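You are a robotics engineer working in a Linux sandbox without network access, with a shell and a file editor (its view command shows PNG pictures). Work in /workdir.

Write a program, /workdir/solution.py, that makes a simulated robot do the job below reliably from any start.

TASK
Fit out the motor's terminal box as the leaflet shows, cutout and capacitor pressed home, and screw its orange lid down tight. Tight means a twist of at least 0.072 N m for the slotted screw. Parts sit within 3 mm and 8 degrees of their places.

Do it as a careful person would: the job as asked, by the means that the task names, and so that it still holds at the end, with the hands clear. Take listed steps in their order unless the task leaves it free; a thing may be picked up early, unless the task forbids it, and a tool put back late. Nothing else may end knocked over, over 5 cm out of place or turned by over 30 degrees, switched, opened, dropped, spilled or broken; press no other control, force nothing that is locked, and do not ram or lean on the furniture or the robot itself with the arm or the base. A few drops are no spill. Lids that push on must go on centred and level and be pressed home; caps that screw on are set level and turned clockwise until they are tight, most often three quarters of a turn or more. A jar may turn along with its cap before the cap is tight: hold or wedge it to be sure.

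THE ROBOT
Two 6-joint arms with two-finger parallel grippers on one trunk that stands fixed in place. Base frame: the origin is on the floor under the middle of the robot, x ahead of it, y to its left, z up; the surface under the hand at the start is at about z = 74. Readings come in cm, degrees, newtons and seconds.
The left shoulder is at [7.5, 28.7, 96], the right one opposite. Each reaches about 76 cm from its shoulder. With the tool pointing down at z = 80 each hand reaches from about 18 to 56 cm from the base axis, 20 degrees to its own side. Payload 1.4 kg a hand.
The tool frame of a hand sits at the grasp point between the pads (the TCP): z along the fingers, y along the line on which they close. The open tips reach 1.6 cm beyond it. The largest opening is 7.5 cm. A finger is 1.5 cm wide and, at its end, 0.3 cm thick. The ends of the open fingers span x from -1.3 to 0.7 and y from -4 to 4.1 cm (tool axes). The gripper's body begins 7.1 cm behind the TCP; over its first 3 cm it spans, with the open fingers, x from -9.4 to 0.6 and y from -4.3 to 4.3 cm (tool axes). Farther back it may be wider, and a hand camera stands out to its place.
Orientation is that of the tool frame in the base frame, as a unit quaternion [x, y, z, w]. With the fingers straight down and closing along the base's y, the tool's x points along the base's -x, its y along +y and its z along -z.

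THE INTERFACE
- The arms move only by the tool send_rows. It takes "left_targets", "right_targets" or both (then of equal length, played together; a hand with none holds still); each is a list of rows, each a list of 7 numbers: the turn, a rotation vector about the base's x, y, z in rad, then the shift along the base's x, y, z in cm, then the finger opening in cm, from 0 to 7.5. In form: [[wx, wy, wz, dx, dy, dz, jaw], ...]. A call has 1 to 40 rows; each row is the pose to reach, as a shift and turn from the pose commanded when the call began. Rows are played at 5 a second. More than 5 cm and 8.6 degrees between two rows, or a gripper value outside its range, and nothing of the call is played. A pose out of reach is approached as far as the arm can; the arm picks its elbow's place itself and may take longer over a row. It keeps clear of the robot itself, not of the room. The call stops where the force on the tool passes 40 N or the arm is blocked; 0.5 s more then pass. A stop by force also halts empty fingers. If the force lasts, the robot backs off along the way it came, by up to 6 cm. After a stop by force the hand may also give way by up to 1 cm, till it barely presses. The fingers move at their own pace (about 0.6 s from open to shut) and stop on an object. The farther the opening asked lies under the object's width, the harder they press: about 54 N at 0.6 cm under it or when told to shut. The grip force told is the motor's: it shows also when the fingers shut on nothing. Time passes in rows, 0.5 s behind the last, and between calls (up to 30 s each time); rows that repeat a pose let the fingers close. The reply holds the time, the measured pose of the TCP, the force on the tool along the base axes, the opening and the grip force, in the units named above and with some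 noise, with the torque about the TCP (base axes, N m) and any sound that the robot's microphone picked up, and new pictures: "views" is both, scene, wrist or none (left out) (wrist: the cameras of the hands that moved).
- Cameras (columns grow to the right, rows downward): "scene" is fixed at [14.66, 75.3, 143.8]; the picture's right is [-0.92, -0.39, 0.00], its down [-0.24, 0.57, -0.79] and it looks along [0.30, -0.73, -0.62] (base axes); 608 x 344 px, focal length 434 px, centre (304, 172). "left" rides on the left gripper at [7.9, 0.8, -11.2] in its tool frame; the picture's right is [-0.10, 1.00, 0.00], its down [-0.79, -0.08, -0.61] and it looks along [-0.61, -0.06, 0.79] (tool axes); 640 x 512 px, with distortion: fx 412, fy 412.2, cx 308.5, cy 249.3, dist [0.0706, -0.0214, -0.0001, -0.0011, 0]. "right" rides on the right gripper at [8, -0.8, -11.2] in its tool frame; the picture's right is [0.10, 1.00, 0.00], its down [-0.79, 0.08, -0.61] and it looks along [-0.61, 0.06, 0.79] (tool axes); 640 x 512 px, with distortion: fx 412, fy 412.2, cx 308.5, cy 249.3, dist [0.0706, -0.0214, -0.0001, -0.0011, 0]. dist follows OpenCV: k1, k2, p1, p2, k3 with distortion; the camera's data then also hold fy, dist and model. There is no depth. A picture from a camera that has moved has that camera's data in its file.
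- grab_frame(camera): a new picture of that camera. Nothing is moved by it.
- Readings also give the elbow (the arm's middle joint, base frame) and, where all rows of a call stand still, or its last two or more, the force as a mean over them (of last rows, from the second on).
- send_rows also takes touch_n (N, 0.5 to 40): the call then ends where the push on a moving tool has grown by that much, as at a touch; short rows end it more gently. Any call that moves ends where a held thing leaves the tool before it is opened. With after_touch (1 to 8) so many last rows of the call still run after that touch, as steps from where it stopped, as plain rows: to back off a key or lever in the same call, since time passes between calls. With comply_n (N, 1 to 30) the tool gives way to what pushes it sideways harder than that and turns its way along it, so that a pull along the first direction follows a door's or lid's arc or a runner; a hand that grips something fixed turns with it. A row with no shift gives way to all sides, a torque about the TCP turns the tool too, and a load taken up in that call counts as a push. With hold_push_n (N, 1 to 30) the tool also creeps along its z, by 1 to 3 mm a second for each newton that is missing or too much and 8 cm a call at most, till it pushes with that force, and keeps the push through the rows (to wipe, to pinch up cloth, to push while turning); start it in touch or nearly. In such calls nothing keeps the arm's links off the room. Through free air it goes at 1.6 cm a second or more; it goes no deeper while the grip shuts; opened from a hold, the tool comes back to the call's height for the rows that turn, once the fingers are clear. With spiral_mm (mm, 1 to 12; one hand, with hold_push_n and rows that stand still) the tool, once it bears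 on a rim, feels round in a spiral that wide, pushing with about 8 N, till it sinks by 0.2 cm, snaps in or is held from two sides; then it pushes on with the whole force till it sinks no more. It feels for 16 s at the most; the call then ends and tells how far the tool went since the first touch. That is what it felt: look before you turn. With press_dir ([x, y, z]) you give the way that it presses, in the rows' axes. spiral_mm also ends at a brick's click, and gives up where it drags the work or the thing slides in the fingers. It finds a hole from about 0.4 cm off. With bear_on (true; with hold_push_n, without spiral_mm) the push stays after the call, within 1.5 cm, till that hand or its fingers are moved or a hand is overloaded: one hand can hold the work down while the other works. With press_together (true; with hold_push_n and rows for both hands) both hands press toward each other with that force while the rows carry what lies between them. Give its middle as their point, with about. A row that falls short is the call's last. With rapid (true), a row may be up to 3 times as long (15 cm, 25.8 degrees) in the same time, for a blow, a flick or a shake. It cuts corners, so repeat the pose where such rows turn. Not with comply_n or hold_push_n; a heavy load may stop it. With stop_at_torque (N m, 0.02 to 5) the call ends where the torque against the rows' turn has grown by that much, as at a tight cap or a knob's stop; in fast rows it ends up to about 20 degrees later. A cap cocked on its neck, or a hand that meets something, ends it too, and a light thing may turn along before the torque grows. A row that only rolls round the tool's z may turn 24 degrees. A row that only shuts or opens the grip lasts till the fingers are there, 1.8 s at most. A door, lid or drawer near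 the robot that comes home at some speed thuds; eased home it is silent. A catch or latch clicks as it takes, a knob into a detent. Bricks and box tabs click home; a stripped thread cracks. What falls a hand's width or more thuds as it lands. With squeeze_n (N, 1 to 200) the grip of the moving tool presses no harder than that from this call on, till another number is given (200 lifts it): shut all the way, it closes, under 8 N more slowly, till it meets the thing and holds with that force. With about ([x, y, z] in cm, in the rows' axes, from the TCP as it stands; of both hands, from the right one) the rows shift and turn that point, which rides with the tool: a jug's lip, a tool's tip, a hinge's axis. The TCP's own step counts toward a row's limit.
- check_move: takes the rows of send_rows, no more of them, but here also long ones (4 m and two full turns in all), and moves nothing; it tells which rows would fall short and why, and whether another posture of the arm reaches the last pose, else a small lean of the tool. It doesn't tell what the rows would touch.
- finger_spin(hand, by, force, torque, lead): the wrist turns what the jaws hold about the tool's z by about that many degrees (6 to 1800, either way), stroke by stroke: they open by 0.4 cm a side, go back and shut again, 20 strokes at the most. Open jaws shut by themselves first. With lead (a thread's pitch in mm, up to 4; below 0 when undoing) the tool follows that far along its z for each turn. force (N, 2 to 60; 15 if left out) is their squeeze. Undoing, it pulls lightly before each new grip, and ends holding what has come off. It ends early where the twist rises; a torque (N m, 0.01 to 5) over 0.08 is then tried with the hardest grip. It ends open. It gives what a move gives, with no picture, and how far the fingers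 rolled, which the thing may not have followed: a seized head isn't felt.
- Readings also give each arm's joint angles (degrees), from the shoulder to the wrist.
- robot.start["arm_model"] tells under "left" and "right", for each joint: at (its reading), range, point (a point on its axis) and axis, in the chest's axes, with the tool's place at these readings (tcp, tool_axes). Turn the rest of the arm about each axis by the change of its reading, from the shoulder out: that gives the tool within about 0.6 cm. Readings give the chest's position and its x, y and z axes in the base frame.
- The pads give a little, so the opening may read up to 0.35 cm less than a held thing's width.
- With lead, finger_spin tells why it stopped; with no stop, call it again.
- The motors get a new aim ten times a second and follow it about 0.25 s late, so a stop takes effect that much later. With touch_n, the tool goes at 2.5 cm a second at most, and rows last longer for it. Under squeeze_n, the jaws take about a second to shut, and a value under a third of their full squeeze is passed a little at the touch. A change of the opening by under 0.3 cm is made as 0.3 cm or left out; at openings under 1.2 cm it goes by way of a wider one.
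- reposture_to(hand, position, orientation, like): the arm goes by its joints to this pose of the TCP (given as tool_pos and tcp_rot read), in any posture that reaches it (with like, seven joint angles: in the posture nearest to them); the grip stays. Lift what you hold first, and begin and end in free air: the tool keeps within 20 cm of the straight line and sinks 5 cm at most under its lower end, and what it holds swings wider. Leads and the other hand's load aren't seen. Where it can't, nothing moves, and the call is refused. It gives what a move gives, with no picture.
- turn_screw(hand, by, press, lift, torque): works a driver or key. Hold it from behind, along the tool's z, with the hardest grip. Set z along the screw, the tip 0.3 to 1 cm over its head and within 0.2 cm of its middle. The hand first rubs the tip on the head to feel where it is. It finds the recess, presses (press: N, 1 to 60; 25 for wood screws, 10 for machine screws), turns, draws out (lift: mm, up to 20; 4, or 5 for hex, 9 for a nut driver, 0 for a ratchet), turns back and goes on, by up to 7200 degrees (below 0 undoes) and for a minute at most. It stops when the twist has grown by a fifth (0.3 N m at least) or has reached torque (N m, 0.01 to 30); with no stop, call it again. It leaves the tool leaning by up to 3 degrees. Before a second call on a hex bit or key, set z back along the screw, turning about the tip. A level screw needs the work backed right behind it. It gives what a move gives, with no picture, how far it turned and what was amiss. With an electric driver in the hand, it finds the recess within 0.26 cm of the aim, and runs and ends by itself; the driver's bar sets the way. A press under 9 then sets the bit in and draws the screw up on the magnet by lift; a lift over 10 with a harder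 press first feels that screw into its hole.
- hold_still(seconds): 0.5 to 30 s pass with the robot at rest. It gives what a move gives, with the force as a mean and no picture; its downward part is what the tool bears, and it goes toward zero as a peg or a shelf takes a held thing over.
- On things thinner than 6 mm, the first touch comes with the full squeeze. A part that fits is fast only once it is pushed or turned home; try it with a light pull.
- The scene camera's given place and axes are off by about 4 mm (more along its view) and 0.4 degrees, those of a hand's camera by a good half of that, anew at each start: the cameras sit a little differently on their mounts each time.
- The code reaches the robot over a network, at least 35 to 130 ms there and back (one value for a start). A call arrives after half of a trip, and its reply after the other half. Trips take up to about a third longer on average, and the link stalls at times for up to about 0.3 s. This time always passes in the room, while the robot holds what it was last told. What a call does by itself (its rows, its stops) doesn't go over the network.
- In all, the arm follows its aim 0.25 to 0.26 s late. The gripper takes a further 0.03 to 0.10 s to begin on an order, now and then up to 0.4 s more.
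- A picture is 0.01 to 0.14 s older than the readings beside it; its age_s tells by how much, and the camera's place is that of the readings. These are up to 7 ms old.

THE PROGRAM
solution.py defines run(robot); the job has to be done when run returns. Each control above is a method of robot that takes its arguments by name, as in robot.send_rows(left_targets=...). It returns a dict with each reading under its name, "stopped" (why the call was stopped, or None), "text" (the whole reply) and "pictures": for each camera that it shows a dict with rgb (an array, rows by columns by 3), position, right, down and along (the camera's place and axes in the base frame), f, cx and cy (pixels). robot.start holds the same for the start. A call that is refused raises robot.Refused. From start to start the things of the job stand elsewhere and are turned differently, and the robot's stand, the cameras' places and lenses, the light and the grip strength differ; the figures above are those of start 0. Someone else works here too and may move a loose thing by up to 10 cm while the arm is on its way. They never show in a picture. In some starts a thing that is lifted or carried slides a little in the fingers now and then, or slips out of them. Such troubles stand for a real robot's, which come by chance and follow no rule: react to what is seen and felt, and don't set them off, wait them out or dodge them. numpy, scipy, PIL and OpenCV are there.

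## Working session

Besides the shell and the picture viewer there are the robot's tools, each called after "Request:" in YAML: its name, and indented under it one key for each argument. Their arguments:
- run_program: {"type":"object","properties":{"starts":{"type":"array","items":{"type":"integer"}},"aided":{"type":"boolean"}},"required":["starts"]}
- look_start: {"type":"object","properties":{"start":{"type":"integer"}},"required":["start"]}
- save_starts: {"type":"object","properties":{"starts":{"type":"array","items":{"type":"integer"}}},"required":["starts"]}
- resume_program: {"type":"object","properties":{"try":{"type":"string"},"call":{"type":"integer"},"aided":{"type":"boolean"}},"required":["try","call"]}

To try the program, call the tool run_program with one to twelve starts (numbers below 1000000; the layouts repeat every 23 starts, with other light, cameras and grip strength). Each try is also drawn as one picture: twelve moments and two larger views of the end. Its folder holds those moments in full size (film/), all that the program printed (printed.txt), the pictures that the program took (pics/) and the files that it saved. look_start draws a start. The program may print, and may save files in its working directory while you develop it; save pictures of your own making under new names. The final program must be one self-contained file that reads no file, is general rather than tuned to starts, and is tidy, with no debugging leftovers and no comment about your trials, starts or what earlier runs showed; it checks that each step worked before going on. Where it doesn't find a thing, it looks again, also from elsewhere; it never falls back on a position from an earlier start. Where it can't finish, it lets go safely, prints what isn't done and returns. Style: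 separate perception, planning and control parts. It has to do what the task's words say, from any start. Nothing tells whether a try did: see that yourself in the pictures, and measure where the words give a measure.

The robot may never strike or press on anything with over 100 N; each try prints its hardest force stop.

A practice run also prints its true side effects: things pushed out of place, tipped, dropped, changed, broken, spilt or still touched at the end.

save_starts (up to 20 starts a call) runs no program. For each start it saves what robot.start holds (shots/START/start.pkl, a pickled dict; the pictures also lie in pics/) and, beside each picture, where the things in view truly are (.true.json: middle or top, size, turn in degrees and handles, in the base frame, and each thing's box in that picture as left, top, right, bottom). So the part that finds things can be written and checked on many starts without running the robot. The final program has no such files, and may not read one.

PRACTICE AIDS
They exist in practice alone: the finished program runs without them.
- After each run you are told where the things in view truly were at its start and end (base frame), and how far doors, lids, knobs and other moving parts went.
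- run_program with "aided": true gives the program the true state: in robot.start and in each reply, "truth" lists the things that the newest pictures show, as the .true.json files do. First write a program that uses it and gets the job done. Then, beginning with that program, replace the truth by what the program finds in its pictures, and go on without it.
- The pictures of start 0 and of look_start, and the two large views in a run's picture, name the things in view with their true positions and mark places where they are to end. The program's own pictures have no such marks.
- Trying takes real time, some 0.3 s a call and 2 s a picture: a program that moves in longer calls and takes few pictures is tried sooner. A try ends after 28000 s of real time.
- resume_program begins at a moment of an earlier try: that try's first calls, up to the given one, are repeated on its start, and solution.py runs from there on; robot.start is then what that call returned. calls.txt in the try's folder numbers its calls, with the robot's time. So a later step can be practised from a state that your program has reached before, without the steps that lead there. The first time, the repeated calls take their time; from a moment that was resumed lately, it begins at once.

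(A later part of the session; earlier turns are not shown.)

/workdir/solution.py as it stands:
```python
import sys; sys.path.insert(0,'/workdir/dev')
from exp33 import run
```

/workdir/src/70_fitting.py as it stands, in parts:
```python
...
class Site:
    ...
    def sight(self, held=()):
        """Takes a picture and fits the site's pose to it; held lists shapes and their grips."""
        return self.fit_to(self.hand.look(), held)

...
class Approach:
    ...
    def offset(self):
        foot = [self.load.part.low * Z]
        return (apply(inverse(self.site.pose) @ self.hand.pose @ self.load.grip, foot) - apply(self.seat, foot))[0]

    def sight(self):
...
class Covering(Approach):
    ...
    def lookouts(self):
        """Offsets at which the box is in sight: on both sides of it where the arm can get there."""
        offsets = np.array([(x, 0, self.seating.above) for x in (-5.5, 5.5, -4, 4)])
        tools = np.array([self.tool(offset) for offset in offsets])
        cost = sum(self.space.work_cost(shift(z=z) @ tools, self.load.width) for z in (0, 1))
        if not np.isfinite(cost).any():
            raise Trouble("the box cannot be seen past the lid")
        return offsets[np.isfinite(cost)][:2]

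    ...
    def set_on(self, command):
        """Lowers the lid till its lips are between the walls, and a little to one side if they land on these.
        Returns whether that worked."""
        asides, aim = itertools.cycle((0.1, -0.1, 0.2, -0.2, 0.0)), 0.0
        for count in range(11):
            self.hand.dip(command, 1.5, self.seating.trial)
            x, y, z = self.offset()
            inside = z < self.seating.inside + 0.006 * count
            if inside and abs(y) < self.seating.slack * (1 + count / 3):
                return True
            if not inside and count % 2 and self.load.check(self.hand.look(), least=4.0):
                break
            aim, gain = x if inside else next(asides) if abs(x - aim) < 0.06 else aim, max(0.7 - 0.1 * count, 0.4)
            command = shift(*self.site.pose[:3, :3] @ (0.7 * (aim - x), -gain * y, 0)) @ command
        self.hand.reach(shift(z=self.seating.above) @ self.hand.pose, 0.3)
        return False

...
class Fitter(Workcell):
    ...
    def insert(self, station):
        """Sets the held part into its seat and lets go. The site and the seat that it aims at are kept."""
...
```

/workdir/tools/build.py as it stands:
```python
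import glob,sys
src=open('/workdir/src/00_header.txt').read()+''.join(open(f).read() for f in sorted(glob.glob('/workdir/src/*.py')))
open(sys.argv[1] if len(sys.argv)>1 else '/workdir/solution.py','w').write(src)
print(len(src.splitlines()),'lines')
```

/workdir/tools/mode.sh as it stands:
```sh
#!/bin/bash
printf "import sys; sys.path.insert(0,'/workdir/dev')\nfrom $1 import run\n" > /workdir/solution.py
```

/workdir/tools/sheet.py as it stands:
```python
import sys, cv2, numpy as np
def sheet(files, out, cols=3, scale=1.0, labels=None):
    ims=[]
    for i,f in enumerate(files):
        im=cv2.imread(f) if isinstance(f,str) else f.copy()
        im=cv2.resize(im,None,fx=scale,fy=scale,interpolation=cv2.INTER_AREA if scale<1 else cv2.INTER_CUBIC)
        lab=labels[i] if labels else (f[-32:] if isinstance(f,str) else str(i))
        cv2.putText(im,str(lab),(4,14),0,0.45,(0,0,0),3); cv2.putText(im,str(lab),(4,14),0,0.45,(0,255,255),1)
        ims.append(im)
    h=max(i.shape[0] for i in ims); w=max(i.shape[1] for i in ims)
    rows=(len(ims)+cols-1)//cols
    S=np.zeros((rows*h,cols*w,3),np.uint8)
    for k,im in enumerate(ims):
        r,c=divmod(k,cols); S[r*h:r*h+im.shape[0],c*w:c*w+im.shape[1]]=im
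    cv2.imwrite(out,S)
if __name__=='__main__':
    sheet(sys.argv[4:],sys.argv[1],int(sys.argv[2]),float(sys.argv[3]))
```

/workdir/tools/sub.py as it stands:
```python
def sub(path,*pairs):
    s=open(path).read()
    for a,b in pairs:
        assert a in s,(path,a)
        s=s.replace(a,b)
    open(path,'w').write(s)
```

```bash
cd /workdir; cat src/50_control.py src/60_job.py; sed -n 318,332p src/70_fitting.py
```

```text
# ======================================================================================
# Control of one arm. Poses and postures are true ones: the readings corrected by the calibration.
# ======================================================================================

PLAY, STRAIGHTEST_ELBOW, MOST_GIVE = np.radians([1.1, 28.0, 10.0])
HARDEST_PRESS, EMPTY = 30, 0.25


class Trouble(Exception):
    """A step went wrong in a way that looking again and starting over may mend."""


class Stopped(Trouble):
    """The robot ended a call early."""


class Missing(Trouble):
    """A part was not found, or something else is wrong that starting over will not mend."""


class Hand:
    def __init__(self, robot, name):
        self.robot, self.name = robot, name
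        self.told, self.arm, self.mount, self.wood = Arm(name), Arm(name), CAMERA_MOUNT[name], None
        self.snapped, self.anchored, self.misses = False, True, []
        self.take(robot.start)
        self.command, self.lead = self.read.copy(), np.zeros(6)
        self.jaw = float(np.clip(self.opening, 0, FULL_OPENING))

    def take(self, reply):
        """Fuses the rounded joint angles and the rounded tool pose of a reply."""
        name, side = self.name, 1 if self.name == "left" else -1
        angles = np.radians(reply[name + "_joint angles"])[[0, 1, 3, 4, 5, 6]]
        joints = (angles - (0, 0, 0, 0, np.pi / 2, 0)) * (-side, 1, 1, 1, side, side)
        tool = frame(Rotation.from_quat(reply[name + "_tcp_rot"]).as_matrix(), reply[name + "_tool_pos"])
        model = self.told.forward(joints)
        miss = np.r_[log_rot(tool[:3, :3] @ model[:3, :3].T), tool[:3, 3] - model[:3, 3], np.zeros(6)]
        scale = np.r_[[1e-3] * 3, [7e-3] * 3, [6e-4] * 6]
        rows = np.vstack([self.told.jacobian(joints), np.eye(6)]) / scale[:, None]
        self.read = joints + np.linalg.lstsq(rows, miss / scale, rcond=None)[0]
        self.opening, self.force = reply[name + "_opening"], np.array(reply[name + "_force"])
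        self.reply = reply

    @property
    def posture(self):
        return self.read + self.arm.error(self.read)

    @property
    def pose(self):
        return self.arm.forward(self.posture)

    def play(self, commands, jaws, **options):
        """Plays one row for each command (joint angles as they are read)."""
        origin, tools = self.told.forward(self.command), self.told.forward(np.array(commands))
        rows = np.c_[log_rot(tools[:, :3, :3] @ origin[:3, :3].T), tools[:, :3, 3] - origin[:3, 3], jaws]
        try:
            self.take(self.robot.send_rows(**{self.name + "_targets": rows.tolist()}, **options))
        except self.robot.Refused as refusal:
            raise Stopped(f"a move was refused ({refusal})") from refusal
        self.command, self.jaw = commands[-1], jaws[-1]
        self.snapped |= "snap" in self.reply["text"] or "click" in self.reply["text"]
        if self.reply["stopped"] or "out of reach" in self.reply["text"]:
            reason = self.reply["stopped"] or f"a pose was out of the {self.name} arm's reach"
            self.anchor()
            raise Stopped(reason)

    def anchor(self):
        """Commands the pose that is read. Rows count from the commanded pose, which a stop leaves unknown."""
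        self.command, self.lead, self.anchored = self.read.copy(), np.zeros(6), False
        tool = self.told.forward(self.command)
        pose = {"position": tool[:3, 3].tolist(), "orientation": Rotation.from_matrix(tool[:3, :3]).as_quat().tolist()}
        with contextlib.suppress(self.robot.Refused):
            self.take(self.robot.reposture_to(hand=self.name, like=list(self.reply[self.name + "_joint angles"]), **pose))
            self.anchored = not self.reply["stopped"]

    def send(self, commands, pace=1.0, **options):
        """Goes through commands, split into rows of a length that the robot takes. The elbow is kept bent, as a
        stretched arm neither keeps its course nor reads forces well."""
        rows, last = [], self.command
        for command in commands:
            command = command + max(STRAIGHTEST_ELBOW - command[2], 0) * np.array([0, -0.5, 1, -0.5, 0, 0])
            probe = self.told.forward(last + (command - last) * np.linspace(0, 1, 9)[:, None])
            length = np.linalg.norm(np.diff(probe[:, :3, 3], axis=0), axis=1).max() * 8 / 3.5
            turn = max(angle_between(probe[:-1], probe[1:]).max() * 8 / 8.0, np.degrees(np.abs(command - last).max()) / 9.0)
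            count = int(max(length, turn) / pace) + 1
            rows += [last + (command - last) * k / count for k in range(1, count + 1)]
            last = command
        for first in range(0, len(rows), 20):
            self.play(rows[first : first + 20], [self.jaw] * len(rows[first : first + 20]), **options)

    def rest(self, rows=2):
        self.send([self.command] * rows)

    def follow(self, postures, pace=1.0, **options):
        self.send([q - self.arm.error(q - self.arm.offsets) + self.lead for q in postures], pace, **options)

    def reach(self, pose, pace=0.5, **options):
        """Goes straight to a pose."""
        here = self.pose
        turn, way = log_rot(pose[:3, :3] @ here[:3, :3].T), pose[:3, 3] - here[:3, 3]
        count = int(max(np.linalg.norm(way) / 3.0, np.degrees(np.linalg.norm(turn)) / 6.0) / pace) + 1
        shares = np.arange(1, count + 1) / count
        poses = np.array([frame(exp_rot(s * turn) @ here[:3, :3], here[:3, 3] + s * way) for s in shares])
        self.follow(self.arm.solve(poses), **options)

    def settle(self, pose, tolerance=(0.08, 0.08, 0.2), tries=4, point=(0, 0, TIP_Z)):
        """Goes to a pose in free air and corrects the command till the arm has come to rest close to it."""
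        goal = self.arm.solve(pose)
        for _ in range(tries):
            self.reach(pose)
            miss = (apply(pose, [point]) - apply(self.pose, [point]))[0]
            if np.all(np.abs(miss) < tolerance) and angle_between(pose, self.pose) < 1.0:
                return True
            self.lead = np.clip(self.lead + 0.7 * (goal - self.posture), -0.08, 0.08)
        return False

    def dip(self, pose, high, low):
        """Rises to one height over a pose and comes straight down to another. Every joint comes in from the same
        side each time, so that friction and play shift the landing by the same amount."""
        line = self.arm.solve(np.array([shift(z=z) @ pose for z in np.linspace(high, low, int((high - low) / 0.25) + 2)]))
        way = (line[0] - line[-1]) / (high - low)
        aside = np.where(way > 0, 1, -1) * np.maximum(PLAY - 0.7 * np.abs(way), 0) * (1, 0.3, 0, 0, 1, 1)
        self.lead = np.zeros(6)
        self.follow([line[0], line[0] + aside, line[0] + aside, line[0] + 0.3 * aside, line[0], *line, line[-1]])

    def land(self, pose, high, low, tries=6):
        """Dips over a pose till the readings say that the tool is right above it; returns the pose commanded."""
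        command = pose
        for count in range(tries):
            self.dip(command, high, low)
            miss = twist(inverse(self.pose) @ shift(z=low) @ pose)
            if np.linalg.norm(miss * (6, 6, 6, 1, 1, 0.4)) < 0.05 + 0.015 * count:
                break
            command = command @ from_twist(miss / (1 + 0.3 * count))
        return command

    def bear(self, pose, point, newtons, rows=2):
        """Pushes straight down at a point: each joint is commanded on by as much as it gives under that load.
        Returns False if it has to push less hard, as the robot would take the arm for blocked."""
        posture = self.arm.solve(pose)
        give = self.arm.give(posture, point, newtons)
        excess = max(np.abs(give).max() / MOST_GIVE, 1.0)
        self.follow([posture + give / excess] * rows, 0.5)
        return excess == 1.0

    def press(self, pose, point):
        """Pushes down harder and harder till something snaps: as far as it can by the joints' give, and from there
        on by letting the robot creep."""
        bearing = True
        for newtons in (*range(4, HARDEST_PRESS, 3), *[HARDEST_PRESS] * 5):
            if self.snapped:
                break
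            if bearing:
                bearing = self.bear(pose, point, newtons) and newtons < 24
            else:
                self.play([self.command] * 8, [self.jaw] * 8, hold_push_n=newtons, press_dir=[0, 0, -1])
                self.anchored = False
        if not self.anchored:
            self.anchor()

    def ease(self):
        """Takes back whatever the arm presses with."""
        self.lead = np.zeros(6)
        self.follow([self.posture], 0.5)

    def set_jaw(self, opening, squeeze=200):
        self.jaw = float(np.clip(opening, 0, FULL_OPENING))
        self.send([self.command], squeeze_n=squeeze)

    def look(self):
        view = View(self.robot.grab_frame(camera=self.name)["pictures"][self.name])
        view.read = self.told.solve(view.pose @ inverse(CAMERA_MOUNT[self.name]))
        view.hand, view.opening = self.name, self.opening
        return self.place(view)

    def place(self, view):
        """Gives one of this hand's views the camera pose that the present calibration implies."""
        view.tool = self.arm.forward(view.read + self.arm.error(view.read))
        view.pose, view.wood = view.tool @ self.mount, self.wood
        view.blind = view.paint(finger_shape(view.opening, np.vstack([FINGER, FINGER_ROOT[1:]])), view.tool, 3)
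        view.blind[BODY_ROW:] = True
        return view


# ======================================================================================
# The job.
# ======================================================================================

PARKED = {"left": np.radians([50, -25, 105, 70, 0, 0]), "right": np.radians([-50, -25, 105, 70, 0, 0])}
ABOVE_ALL = TABLE_Z + 22
TIGHT_TORQUE, STROKE_PRESS = 0.075, 0.25


class Workcell:
    """The two arms and all that is known about the bench; moves the arms through free air and looks."""

    def __init__(self, robot):
        self.robot, self.rng = robot, np.random.default_rng(0)
        self.hands = {name: Hand(robot, name) for name in HANDS}
        self.usable, self.out = list(self.hands.values()), list(self.hands.values())
        self.box, self.clutter, self.scene = None, None, None
        self.loose, self.placed, self.views, self.sightings = [], [], [], {}
        self.load, self.lost, self.impostors, self.lid_slip, self.astray = None, [], [], 0.0, False

    def space(self, hand, without=None, planned=True):
        """The room for a hand, with the other arm parked or, if not planned ahead, where it is."""
        other = next(h for h in self.hands.values() if h is not hand)
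        things = arm_obstacles(other.arm, PARKED[other.name] if planned else other.posture, FULL_OPENING)
        if self.box is not None:
            things += motor_obstacles(self.box, self.clutter.slack / 2 if self.clutter else 0)
        if self.clutter is None:
            return Space(hand.arm, things, ABOVE_ALL)
        things += [o for part, seat in self.placed for o in part_obstacles(part, self.box @ seat)]
        things += [o for thing in self.loose if thing is not without for o in part_obstacles(thing.part, thing.pose)]
        return Space(hand.arm, things + [self.clutter], misses=hand.misses)

    def drive(self, hand, posture, jaw=None):
        """Moves straight away from what is near, sets the jaws, and goes on to come straight down to a posture."""
        if not hand.anchored:
            hand.anchor()
        jaw, space = hand.jaw if jaw is None else jaw, self.space(hand, planned=False)
        carried = [carried_balls(self.load.part, self.load.grip)] if self.load and self.load.hand is hand else []
        now, then = (np.vstack([hand_balls(hand.name, opening), *carried]) for opening in (hand.opening, max(jaw, 0) or hand.opening))
        out, back = way_out(space, hand.posture, now, np.vstack([now, then])), way_out(space, posture, then, then)
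        path = plan_path(space, out[-1], back[-1], then, self.rng)
        if path is None:
            raise Trouble(f"no free path for the {hand.name} arm")
        hand.lead = np.zeros(6)
        if len(out) > 1:
            hand.follow([*out[1:], out[-1]])
        if abs(jaw - hand.jaw) > 0.1:
            hand.set_jaw(jaw)
        hand.follow([*path, *back[::-1], posture, posture])

    def park(self, hand):
        if hand in self.out:
            self.drive(hand, PARKED[hand.name])
            self.out.remove(hand)

    def travel(self, hand, posture, jaw=None):
        """Moves a hand to a posture, with the other one out of the way."""
        for other in [h for h in self.out if h is not hand]:
            self.park(other)
        self.out = [hand]
        self.drive(hand, posture, jaw)

    def visit(self, hand, postures):
        """Takes a picture from each of the postures that can be reached."""
        views = []
        for posture in tour(postures, hand.posture):
            try:
                self.travel(hand, posture, FULL_OPENING)
            except Trouble:
                continue
            views.append(hand.look())
        return views

    def view_box(self, hand, count):
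        space, middle = self.space(hand), self.box[:3, 3] - Z
        for distances in ((21, 32), (30, 45)):
            postures, cost = viewpoints(space, middle, distances, self.rng, 55, keep=1500)
            if len(postures) > 10:
                break
        used = [view.read for view, fit in self.sightings.items() if fit and view.hand == hand.name]
        self.views += self.visit(hand, spread_out(postures, cost, count, used))

    def calibrate(self):
        """Fits both arms' models and the box's pose to all pictures so far."""
        for hand in self.hands.values():
            own = [view for view in self.views if view.hand == hand.name]
            if len(own) > 2:
                hand.mount = find_mount(own[-12:])
        for view in self.views:
            if view not in self.sightings:
                fit = sight_box(self.hands[view.hand].place(view))
                self.sightings[view] = fit and Fit(inverse(view.pose) @ fit.pose, fit.information)
        seen = {view: fit for view, fit in self.sightings.items() if fit}
        if not seen:
            raise Trouble("the terminal box is not where it was seen")
        poses = np.array([view.pose @ fit.pose for view, fit in seen.items()])
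        apart = np.linalg.norm(poses[:, None, :3, 3] - poses[:, :3, 3], axis=2) + angle_between(poses[:, None], poses) / 3
        middle = int(apart.sum(1).argmin())
        seen = dict(item for item, near in zip(seen.items(), apart[middle] < 12) if near)
        self.box = frame(rz(heading(poses[middle, :3, 0])), (*poses[middle, :2, 3], RIM_Z))
        rows = [(view.hand, view.read, self.hands[view.hand].mount @ fit.pose, fit) for view, fit in seen.items()]
        arms, self.box, misses = calibrate(rows, self.box)
        for hand in self.hands.values():
            hand.arm = arms[hand.name]
            hand.wood = wood_colour([view for view in self.views if view.hand == hand.name], self.box)
        for view in self.views:
            self.hands[view.hand].place(view)
        good = [row[0] for row, miss in zip(rows, misses) if miss < 6]
        self.usable = [hand for hand in self.hands.values() if good.count(hand.name) > 1]
        return misses

    def find_box(self):
        """Looks for the box with the scene camera and, if that doesn't show it, with the hands' cameras."""
        self.scene = View(self.robot.grab_frame(camera="scene")["pictures"]["scene"])
        score, pose = max((search_box(v) for v in (self.scene, View(self.robot.start["pictures"]["scene"]))), key=first)
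        for bearing in (0, -35, 35, -70, 70):
            for hand in self.hands.values():
                if score > 0.45:
                    self.box = pose
                    return
                self.views += self.visit(hand, [np.radians([bearing, -15, 85, 70, 0, 0])])
                score, pose = search_box(self.views[-1])
        raise Trouble("the terminal box was not found")

    def follow_box(self, seen):
        """Takes over a sighting of the box that differs by more than the calibration's errors: it was pushed."""
        self.astray = False
        if abs(wrap(heading(seen[:3, 0]) - heading(self.box[:3, 0]))) > 1.5 or np.linalg.norm((seen - self.box)[:2, 3]) > 1.1:
            self.box = frame(rz(heading(seen[:3, 0])), (*seen[:2, 3], RIM_Z))

    def bench_points(self, spacing=4.0, radius=44.0):
        steps = np.arange(-radius, radius + 1, spacing)
        points = np.array([(x, y, 0) for x in steps for y in steps if np.hypot(x, y) < radius])
        points += (*self.box[:2, 3], TABLE_Z)
        reach = np.min([np.linalg.norm(points[:, :2] - base[:2], axis=1) for base in ARM_BASE.values()], 0)
        return points[(reach < 78) & (points[:, 0] > -15)]

    def lenses(self):
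        return {view.hand: view for view in self.views if view.opening > FULL_OPENING - 0.5}

    def survey(self):
        for hand in self.hands.values():
            self.park(hand)
        self.find_box()
        for hand in self.hands.values():
            self.view_box(hand, 5)
        self.calibrate()
        spaces = [self.space(hand) for hand in self.usable]
        sweep = plan_sweep(spaces, self.lenses(), self.views, self.bench_points(), self.box, self.rng)
        for hand in sorted(self.usable, key=lambda h: h not in self.out):
            self.views += self.visit(hand, sweep[hand.name])
        self.calibrate()

    def map_bench(self, wanted):
        self.clutter, self.loose = Clutter(self.box), []
        self.take_stock(self.study(self.views), wanted, [])

    def study(self, views):
        """Enters pictures into the map, and returns the groups of spots that they show."""
        spots = []
        for view in views:
            self.clutter.carve(view)
            spots += find_spots(view, self.box)
        self.clutter.rebuild()
        return group_spots([spot for spot in spots if self.clutter.on_top(spot.place)])

    def take_stock(self, groups, wanted, known, least=0.0):
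        """Adds the wanted parts that are found among the groups of spots, other than known things."""
        known = known + [thing for thing in self.impostors if thing.part in wanted]
        found = assign([g for g in groups if not any(thing.shows_as(g[0]) for thing in known)], wanted, self.box)
        found = [thing for thing in found if thing.score > least]
        for thing in found:
            self.clutter.explained[thing] = self.clutter.footprint(thing.part.shape, thing.pose)
        self.clutter.rebuild()
        self.loose += found
        return found

    def look_at(self, place, distance, earlier=(), along=None, steepest=50.0, show=None):
        """A picture of a place from a side unlike those of earlier ones. If possible it is taken along a level
        direction, either way, and shows some given points past the fingers."""

        def judge(lens, cameras):
            sights = unit(place - cameras[:, :3, 3])
            cost = sum(3 * np.exp(-8 * np.sum((sights - unit(place - view.pose[:3, 3])) ** 2, 1)) for view in earlier)
            if along is not None:
                cost -= 8 * np.minimum(np.abs(sights @ along), 0.9 * np.sin(np.radians(steepest)))
            if show is not None:
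                cost += 8 * np.mean(~lens.sees(lens.lens(apply(inverse(cameras), show)), 10), 1)
            return cost

        for distances in ((distance, 1.3 * distance), (1.3 * distance, 2 * distance), (2 * distance, 2 * distance + 20)):
            options = []
            for hand in self.usable:
                own = functools.partial(judge, self.lenses()[hand.name])
                postures, cost = viewpoints(self.space(hand), place, distances, self.rng, steepest, own)
                cost += 0.01 * np.linalg.norm((postures - hand.posture) * JOINT_REACH, axis=1) + 0.4 * (hand not in self.out)
                options += [(cost[k], hand, postures[k]) for k in np.argsort(cost)[:2]]
            for _, hand, posture in sorted(options, key=first):
                seen = self.visit(hand, [posture])
                if seen:
                    return seen[0]
        raise Trouble(f"no view of {np.round(place[:2])} can be had")

    def touching(self, thing):
        """The other loose parts that lie against one."""
        body, others = apply(thing.pose, thing.part.shape.points), [t for t in self.loose if t is not thing]
        return [t for t in others if min(o.distance(body).min() for o in part_obstacles(t.part, t.pose)) < 0.7]

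    def inspect(self, thing):
        """Looks at a loose part from close by till it is clear how it lies; returns whether it is still there."""
        part, views, spots, seen = thing.part, [], [], None
        if thing.on_box():
            return True
        for _ in range(4):
            along = thing.pose[:3, 1] if part is CAPACITOR else None
            views.append(self.look_at(thing.pose[:3, 3], max(17, 3.2 * part.radius), views, along))
            spots += [g[0] for g in self.study([mask_out(views[-1], self.touching(thing))]) if thing.shows_as(g[0])]
            seen = spots and recognise(sorted(spots, key=lambda spot: -spot.clearness), part, self.box)
            end_on = seen and part is SCREW and seen.rest > 0 and len(spots) < 2
            if seen and not end_on and seen.score > 0.6 and seen.lead > (0.1 if part is CAPACITOR else 0.03):
                break
            if not seen and len(views) > 1:
                break
        if not seen or seen.score < 0.55:
            self.impostors += [thing] if seen else []
            self.lose(thing)
            return False
        thing.rest, thing.pose = seen.rest, seen.pose
        return True

    def lose(self, thing):
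        self.loose.remove(thing)
        self.lost.append(thing.pose[:3, 3])
        self.clutter.explained.pop(thing, None)
        self.clutter.rebuild()

    def untangle(self, views, part):
        """Looks for a part that lies against another loose one, which may have been moved there."""
        kinds = [kind for kind in PARTS if kind is not part and any(thing.part is kind for thing in self.loose)]
        self.take_stock(self.study(views), kinds, self.loose, 0.6)
        groups = self.study([mask_out(view, self.loose) for view in views])
        return self.take_stock(groups, [part], [thing for thing in self.loose if thing.part is part])

    def search(self, part):
        """Looks for a part around the place where something was lost, and then all over the bench."""
        views = []
        while self.lost:
            place = np.array([*self.lost.pop()[:2], TABLE_Z])
            for _ in range(3):
                with contextlib.suppress(Trouble):
                    views.append(self.look_at(place, 28, views))
                if self.take_stock(self.study(views), [part], self.loose):
                    return
            if self.untangle(views, part):
                return
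        sweep = plan_sweep([self.space(h) for h in self.usable], self.lenses(), views, self.bench_points(), self.box, self.rng)
        for hand in sorted(self.usable, key=lambda h: h not in self.out):
            views += self.visit(hand, sweep[hand.name])
        if not self.take_stock(self.study(views), [part], self.loose):
            self.untangle(views, part)

    def locate(self, part):
        """A loose part of this kind that has just been seen from close by."""
        for searches in range(5):
            self.impostors = self.impostors if searches % 4 else []
            if searches:
                self.search(part)
            for thing in sorted((t for t in self.loose if t.part is part), key=lambda t: -t.score):
                if self.inspect(thing):
                    return thing
        raise Missing(f"no {part.name} was found")
        if resisted and hand.opening > 0.6:
            with contextlib.suppress(Stopped):
                hand.follow(postures[free : free + self.overrun + 1])
            self.overrun = max(self.overrun - (hand.opening < 0.6), 2)
        step, held = reached(), hand.opening > 0.6
        self.let_go(step)
        hand.follow(hand.arm.solve(shift(z=STROKE_LIFT) @ self.commands[[step, *range(step, -1, -1)]]))
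        return STROKE_STEP * free * held, resisted and held, held

    def tighten(self, degrees):
        """Strokes till the twist has stopped three of them in a row; False if these degrees don't lead to that. As
        long as the screw should run freely, it takes more twist to stop a stroke, lest the arm's friction do it."""
        self.site.sight()
        self.commands, total, stops, seated = self.site.pose @ self.tools, 0, 0, False
        while total < degrees and stops < 3:
```

```bash
cd /workdir; sed -n 305,322p src/70_fitting.py; grep -n "class Doubt" -A75 src/40_planning.py; grep -n "LID_LIP" src/*.py | head; grep -n "SEATINGS" -A10 src/25_parts.py | head -40
```

```text
        whether the head stayed between the fingers."""
        hand, resisted = self.hand, False
        self.take_hold()
        postures = hand.arm.solve(shift(z=-self.press) @ self.commands)

        def reached():
            return int(np.argmin(np.linalg.norm(postures - hand.posture, axis=1)))

        try:
            hand.follow([*postures[1:], postures[-1]], stop_at_torque=torque)
        except Stopped as stop:
            resisted, self.sure = "torque" in str(stop), min(self.sure, 1)
        free = reached()
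        if resisted and hand.opening > 0.6:
            with contextlib.suppress(Stopped):
                hand.follow(postures[free : free + self.overrun + 1])
            self.overrun = max(self.overrun - (hand.opening < 0.6), 2)
        step, held = reached(), hand.opening > 0.6
690:class Doubt:
691-    """Guesses at how far a held part truly is from where the pictures put it, which is least sure along the line
692-    of sight. Each touch-down that is stopped makes some of them less likely."""
693-
694-    def __init__(self, sight, spread, farther, rng, count=4000):
695-        along = 0.11 * rng.standard_t(3, (count, 1))
696-        along = farther + spread * np.where(np.abs(along) < 0.58, along, 0)
697-        self.errors = spread * rng.normal(0, 0.04, (count, 3)) + along * sight
698-        self.sight, self.weights, self.rng = sight, np.full(count, 1 / count), rng
699-
700-    def seen_to_move(self, by):
701-        """The part has slid by this much, or it only seems so."""
702-        count = len(self.errors)
703-        along = self.rng.normal(0, np.linalg.norm(by) / 2, (count, 1))
704-        self.errors += along * self.sight - self.rng.uniform(0, 1, (count, 1)) * by
705-
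706-    def stopped_at(self, offset, ledges):
707-        truly = offset + self.errors
708-        aside = np.linalg.norm(truly[:, :2], axis=1)
709-        chance = 0.004 + 0.08 * ((truly[:, 2] < max(ledges)) & (aside < 0.2))
710-        for height, (inner, outer) in ledges.items():
711-            over = (0.15 + ramp(aside - inner, -0.045, 0.045)) * (1 - ramp(aside - outer, 0, 0.1))
712-            chance += over * np.exp(-0.5 * ((truly[:, 2] - height) / 0.06) ** 2)
713-        self.weights *= chance
714-        self.weights /= self.weights.sum()
715-
716-    def chance_below(self, height, level):
717-        return self.weights @ (height + self.errors[:, 2] < level)
718-
719-    def aim(self):
720-        """The seeming offset at which the part most likely is right over its seat."""
721-        tried = self.errors[self.rng.choice(len(self.errors), 150, p=self.weights)]
722-        near = np.exp(-np.sum((tried[:, None, :2] - self.errors[:, :2]) ** 2, 2) / (2 * 0.06**2)) * self.weights
723-        best = near[near.sum(1).argmax()]
724-        return -best @ self.errors / best.sum()
src/20_shapes.py:179:LID_PLATE, LID_TOP, LID_LIP, HOOD_X, HOOD_Y = 0.4, 3.06, 0.4, 2.86, 4.575
src/25_parts.py:66:           [(-0.3, 0.5), (0.0, 1.0)], (0, 0, 0), feet=LID_LIP)
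src/25_parts.py:108:    LID: Seating({LID_LIP: ANY_MISS}, 0.2, -0.3, 3.0, slack=0.06),
src/80_steps.py:124:            if offset is not None and abs(offset[1, 3]) < LID_PLAY + 0.02 * count and offset[2, 3] < LID_LIP / 2:
103:SEATINGS = {
104-    BLOCK: Seating({1.1: ANY_MISS}, 0.5, 0.45, 3.2, push=6),
105-    CUTOUT: Seating({0.6: ANY_MISS}, 0.33, -0.05, 3.1, push=18, snaps=True),
106-    CAPACITOR: Seating({1.6: ANY_MISS}, 1.2, 0.75, 3.0, release=0.8, push=0, snaps=True, slack=0.1),
107-    GROMMET: Seating({1.9: ANY_MISS, 1.6: ANY_MISS}, 1.25, 0.95, 3.0, push=9),
108-    LID: Seating({LID_LIP: ANY_MISS}, 0.2, -0.3, 3.0, slack=0.06),
109-    SCREW: Seating(SCREW_LEDGES, 0.84, 0.6, 3.0, release=0.7, push=0),
110-}
```

```bash
cd /workdir; grep -n "grommet\|TROUBLE\|=====" runs/087_start192/log.txt | cut -c1-260 | head -60; ls runs/087_start192 | head -80
```

```text
1:[0 t=0] ===== look over the bench
4:[67 t=140] ===== fit the terminal block
17:[100 t=199] ===== fit the thermal cutout
48:[171 t=316] ===== fit the capacitor
74:[244 t=427] ===== fit the grommet
75:[248 t=436] PLAN grommet [59.94  1.97] rest 0 score 0.80 right stop [34.41 -1.  ] lean -60 cost 18.1 ASKEW tilt 50 yaw 32 o 3.7 true ([60.0, 1.8, 74.9], 0, 178.0)
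76:[254 t=483] PLAN grommet [59.94  1.97] rest 0 score 0.80 right stop [34.41 -1.  ] lean -60 cost 18.2 ASKEW tilt 49 yaw 32 o 3.7 true ([60.0, 1.8, 74.9], 0, 178.0)
77:[256 t=516] PLAN grommet [59.94  1.97] rest 0 score 0.80 right stop [34.41 -2.  ] lean -58 cost 17.2 ASKEW tilt 46 yaw 33 o 3.7 true ([60.0, 1.8, 74.9], 0, 178.0)
78:[259 t=553] PLAN grommet [59.94  1.97] rest 0 score 0.80 right stop [34.41 -2.  ] lean -58 cost 16.3 ASKEW tilt 42 yaw 39 o 3.7 true ([60.0, 1.8, 74.9], 0, 178.0)
80:[270 t=599] TROUBLE the fingers did not close on the grommet as they should
81:Trying again: the fingers did not close on the grommet as they should.
82:[276 t=610] PLAN none grommet [60.    2.64]
83:[278 t=641] PLAN none grommet [60.    2.64]
84:[280 t=674] PLAN grommet [60.    2.64] rest 0 score 0.80 right stop [34.41 -2.  ] lean -60 cost 19.7 ASKEW tilt 45 yaw 19 o 3.7 true ([60.1, 2.8, 74.9], 0, -161.0)
85:[282 t=706] PLAN grommet [60.    2.64] rest 0 score 0.80 right stop [34.41 -2.  ] lean -57 cost 18.5 ASKEW tilt 41 yaw 19 o 3.7 true ([60.1, 2.8, 74.9], 0, -161.0)
87:[294 t=752] TROUBLE the fingers did not close on the grommet as they should
88:Trying again: the fingers did not close on the grommet as they should.
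89:[301 t=765] PLAN none grommet [59.96  3.2 ]
90:[303 t=796] PLAN none grommet [59.96  3.2 ]
91:[305 t=829] PLAN grommet [59.96  3.2 ] rest 0 score 0.80 right stop [34.41 -2.  ] lean -59 cost 36.3 ASKEW tilt 44 yaw 8 o 3.7 true ([60.0, 3.4, 74.9], 0, -148.0)
92:[307 t=862] PLAN none grommet [59.96  3.2 ]
94:[320 t=909] TROUBLE the fingers did not close on the grommet as they should
95:Trying again: the fingers did not close on the grommet as they should.
96:[326 t=920] PLAN none grommet [59.54  4.05]
97:[328 t=952] PLAN none grommet [59.54  4.05]
98:[331 t=989] PLAN none grommet [59.54  4.05]
99:[334 t=1027] PLAN none grommet [59.54  4.05]
100:[334 t=1027] TROUBLE the grommet lies where it cannot be gripped
100_seated.jpg
112_pre.jpg
119_held.jpg
122_cutout.jpg
124_cutout.jpg
126_cutout.jpg
128_cutout.jpg
130_cutout.jpg
132_cutout.jpg
134_cutout.jpg
136_cutout.jpg
138_cutout.jpg
150_seated.jpg
178_pre.jpg
184_held.jpg
200_pre.jpg
206_held.jpg
210_capac.jpg
212_capac.jpg
214_capac.jpg
216_capac.jpg
224_seated.jpg
263_pre.jpg
270_trouble.jpg
286_pre.jpg
294_trouble.jpg
311_pre.jpg
320_trouble.jpg
334_trouble.jpg
75_pre.jpg
82_held.jpg
86_block.jpg
88_block.jpg
90_block.jpg
92_block.jpg
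calls.txt
film
film.png
log.txt
pics
printed.txt
records.pkl
s1.ck
s2.ck
s3.ck
solution.py
spy.pkl
survey.ck
```

```bash
cd /workdir; cat > tmp/ed1.py <<'EOF'
import sys; sys.path.insert(0,'tools')
from sub import sub
sub('src/70_fitting.py',
("""        offsets = np.array([(x, 0, self.seating.above) for x in (-5.5, 5.5, -4, 4)])
""","""        asides = [(x, 0) for x in (-5.5, 5.5, -4, 4)] + [(x, y) for x in (-4, 4) for y in (-2, 2)] + [(-3, 0), (3, 0)]
        offsets = np.array([(x, y, self.seating.above) for x, y in asides])
"""),
("""        Returns whether that worked.\"\"\"
        asides, aim = itertools.cycle((0.1, -0.1, 0.2, -0.2, 0.0)), 0.0
        for count in range(11):
            self.hand.dip(command, 1.5, self.seating.trial)
            x, y, z = self.offset()
            inside = z < self.seating.inside + 0.006 * count
""","""        If they seem to land too high, the lid is that much farther from the camera. Returns whether it went on.\"\"\"
        asides, aim, landings = itertools.cycle((0.1, -0.1, 0.2, -0.2, 0.0)), 0.0, []
        for count in range(11):
            self.hand.dip(command, 1.5, self.seating.trial)
            too_high = max(np.median(landings) - LID_LIP - 0.05, 0) if len(landings) > 1 else 0
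            x, y, z = self.offset() - too_high * self.doubt.sight / self.doubt.sight[2]
            inside = z < self.seating.inside + 0.006 * count
            landings += [] if inside else [z + too_high]
"""))
EOF
python tmp/ed1.py; sed -n 215,240p src/70_fitting.py; python tools/sheet.py tmp/a.png 3 0.8 runs/087_start192/263_pre.jpg runs/087_start192/270_trouble.jpg runs/087_start192/334_trouble.jpg; sed -n 78,87p runs/087_start192/log.txt | cut -c1-250; sed -n 262,272p runs/087_start192/calls.txt | cut -c1-200
```

```text
        cost = sum(self.space.work_cost(shift(z=z) @ tools, self.load.width) for z in (0, 1))
        if not np.isfinite(cost).any():
            raise Trouble("the box cannot be seen past the lid")
        return offsets[np.isfinite(cost)][:2]

    def aim_from(self, lookouts):
        poses = []
        for offset in lookouts:
            self.hand.reach(self.tool(offset + Z))
            self.hand.dip(self.tool(offset), 1, 0)
            self.sight()
            poses.append(self.site.pose)
        self.site.pose = poses[0] @ from_twist(twist(inverse(poses[0]) @ poses[-1]) / 2)
        self.hand.reach(self.tool(self.seating.above * Z))

    def hover(self):
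        """The command that brings the lid right over the box, as it lies in the fingers after that."""
        for _ in range(4):
            command = self.hand.land(self.tool(0 * Z), 1.7, 0.9)
            if not self.load.check(self.hand.look()):
                return command
        raise Trouble("the lid keeps sliding in the fingers")

    def set_on(self, command):
        """Lowers the lid till its lips are between the walls, and a little to one side if they land on these.
        If they seem to land too high, the lid is that much farther from the camera. Returns whether it went on."""
[259 t=553] PLAN grommet [59.94  1.97] rest 0 score 0.80 right stop [34.41 -2.  ] lean -58 cost 16.3 ASKEW tilt 42 yaw 39 o 3.7 true ([60.0, 1.8, 74.9], 0, 178.0)
 again [-0.17 -0.    0.08 -0.27]
[270 t=599] TROUBLE the fingers did not close on the grommet as they should
Trying again: the fingers did not close on the grommet as they should.
[276 t=610] PLAN none grommet [60.    2.64]
[278 t=641] PLAN none grommet [60.    2.64]
[280 t=674] PLAN grommet [60.    2.64] rest 0 score 0.80 right stop [34.41 -2.  ] lean -60 cost 19.7 ASKEW tilt 45 yaw 19 o 3.7 true ([60.1, 2.8, 74.9], 0, -161.0)
[282 t=706] PLAN grommet [60.    2.64] rest 0 score 0.80 right stop [34.41 -2.  ] lean -57 cost 18.5 ASKEW tilt 41 yaw 19 o 3.7 true ([60.1, 2.8, 74.9], 0, -161.0)
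 again [-0.33  0.31  0.01 -0.24]
[294 t=752] TROUBLE the fingers did not close on the grommet as they should
262 591.3 s send_rows
263 591.4 s grab_frame
264 592.7 s send_rows
265 593.5 s send_rows
266 594.5 s send_rows
267 595.5 s send_rows
268 596.5 s send_rows
269 597.7 s send_rows
270 598.6 s send_rows
271 600.0 s send_rows
272 601.0 s send_rows
```

View /workdir/tmp/a.png

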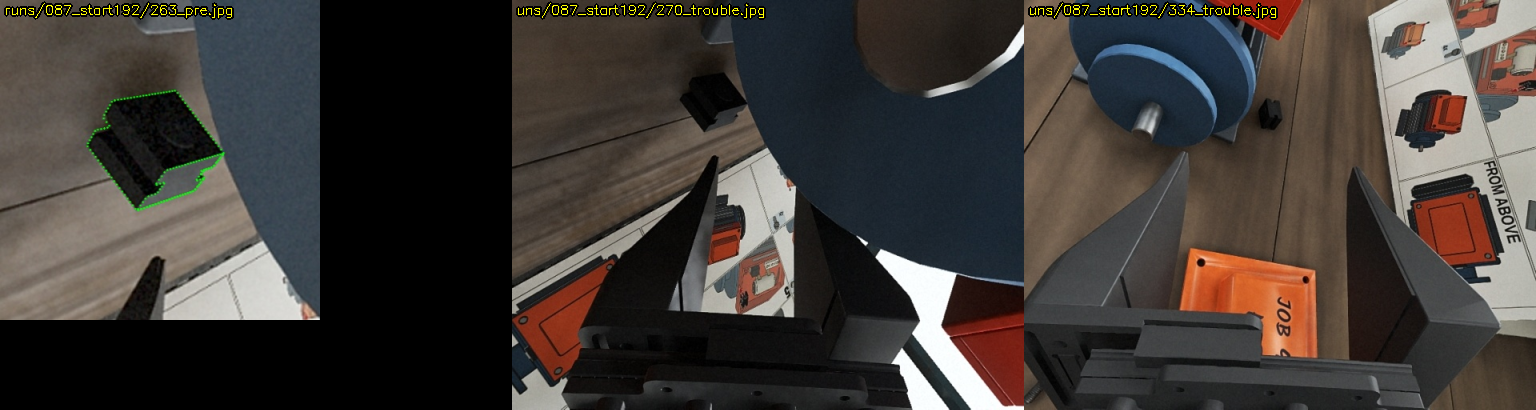

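```bash
cd /workdir; python tools/build.py; python -m pyflakes solution.py 2>&1 | head; python - <<'EOF'
import ast,builtins,sys
src=open('/workdir/solution.py').read()
import types
m=types.ModuleType('s'); exec(compile(src,'s','exec'),m.__dict__)
tree=ast.parse(src)
names={n.id for n in ast.walk(tree) if isinstance(n,ast.Name) and isinstance(n.ctx,ast.Load)}
stored={n.id for n in ast.walk(tree) if isinstance(n,ast.Name) and isinstance(n.ctx,ast.Store)}|{a.arg for n in ast.walk(tree) if isinstance(n,ast.arguments) for a in n.args+n.kwonlyargs+([n.vararg] if n.vararg else [])+([n.kwarg] if n.kwarg else [])}|{n.name for n in ast.walk(tree) if isinstance(n,(ast.FunctionDef,ast.ClassDef))}|{n.name for n in ast.walk(tree) if isinstance(n,ast.ExceptHandler)}
print('undefined',names-stored-set(m.__dict__)-set(dir(builtins)))
print('unused',[k for k in m.__dict__ if k not in names and not k.startswith('__')])
print(m.SCREW_TURN,m.STROKE_STEP)
EOF
cp solution.py tmp/built_091.py; tools/mode.sh full; cat solution.py
```

```text
3295 lines
python3.13: No module named pyflakes
undefined set()
unused []
2295.0 5
import sys; sys.path.insert(0,'/workdir/dev')
from full import run
```

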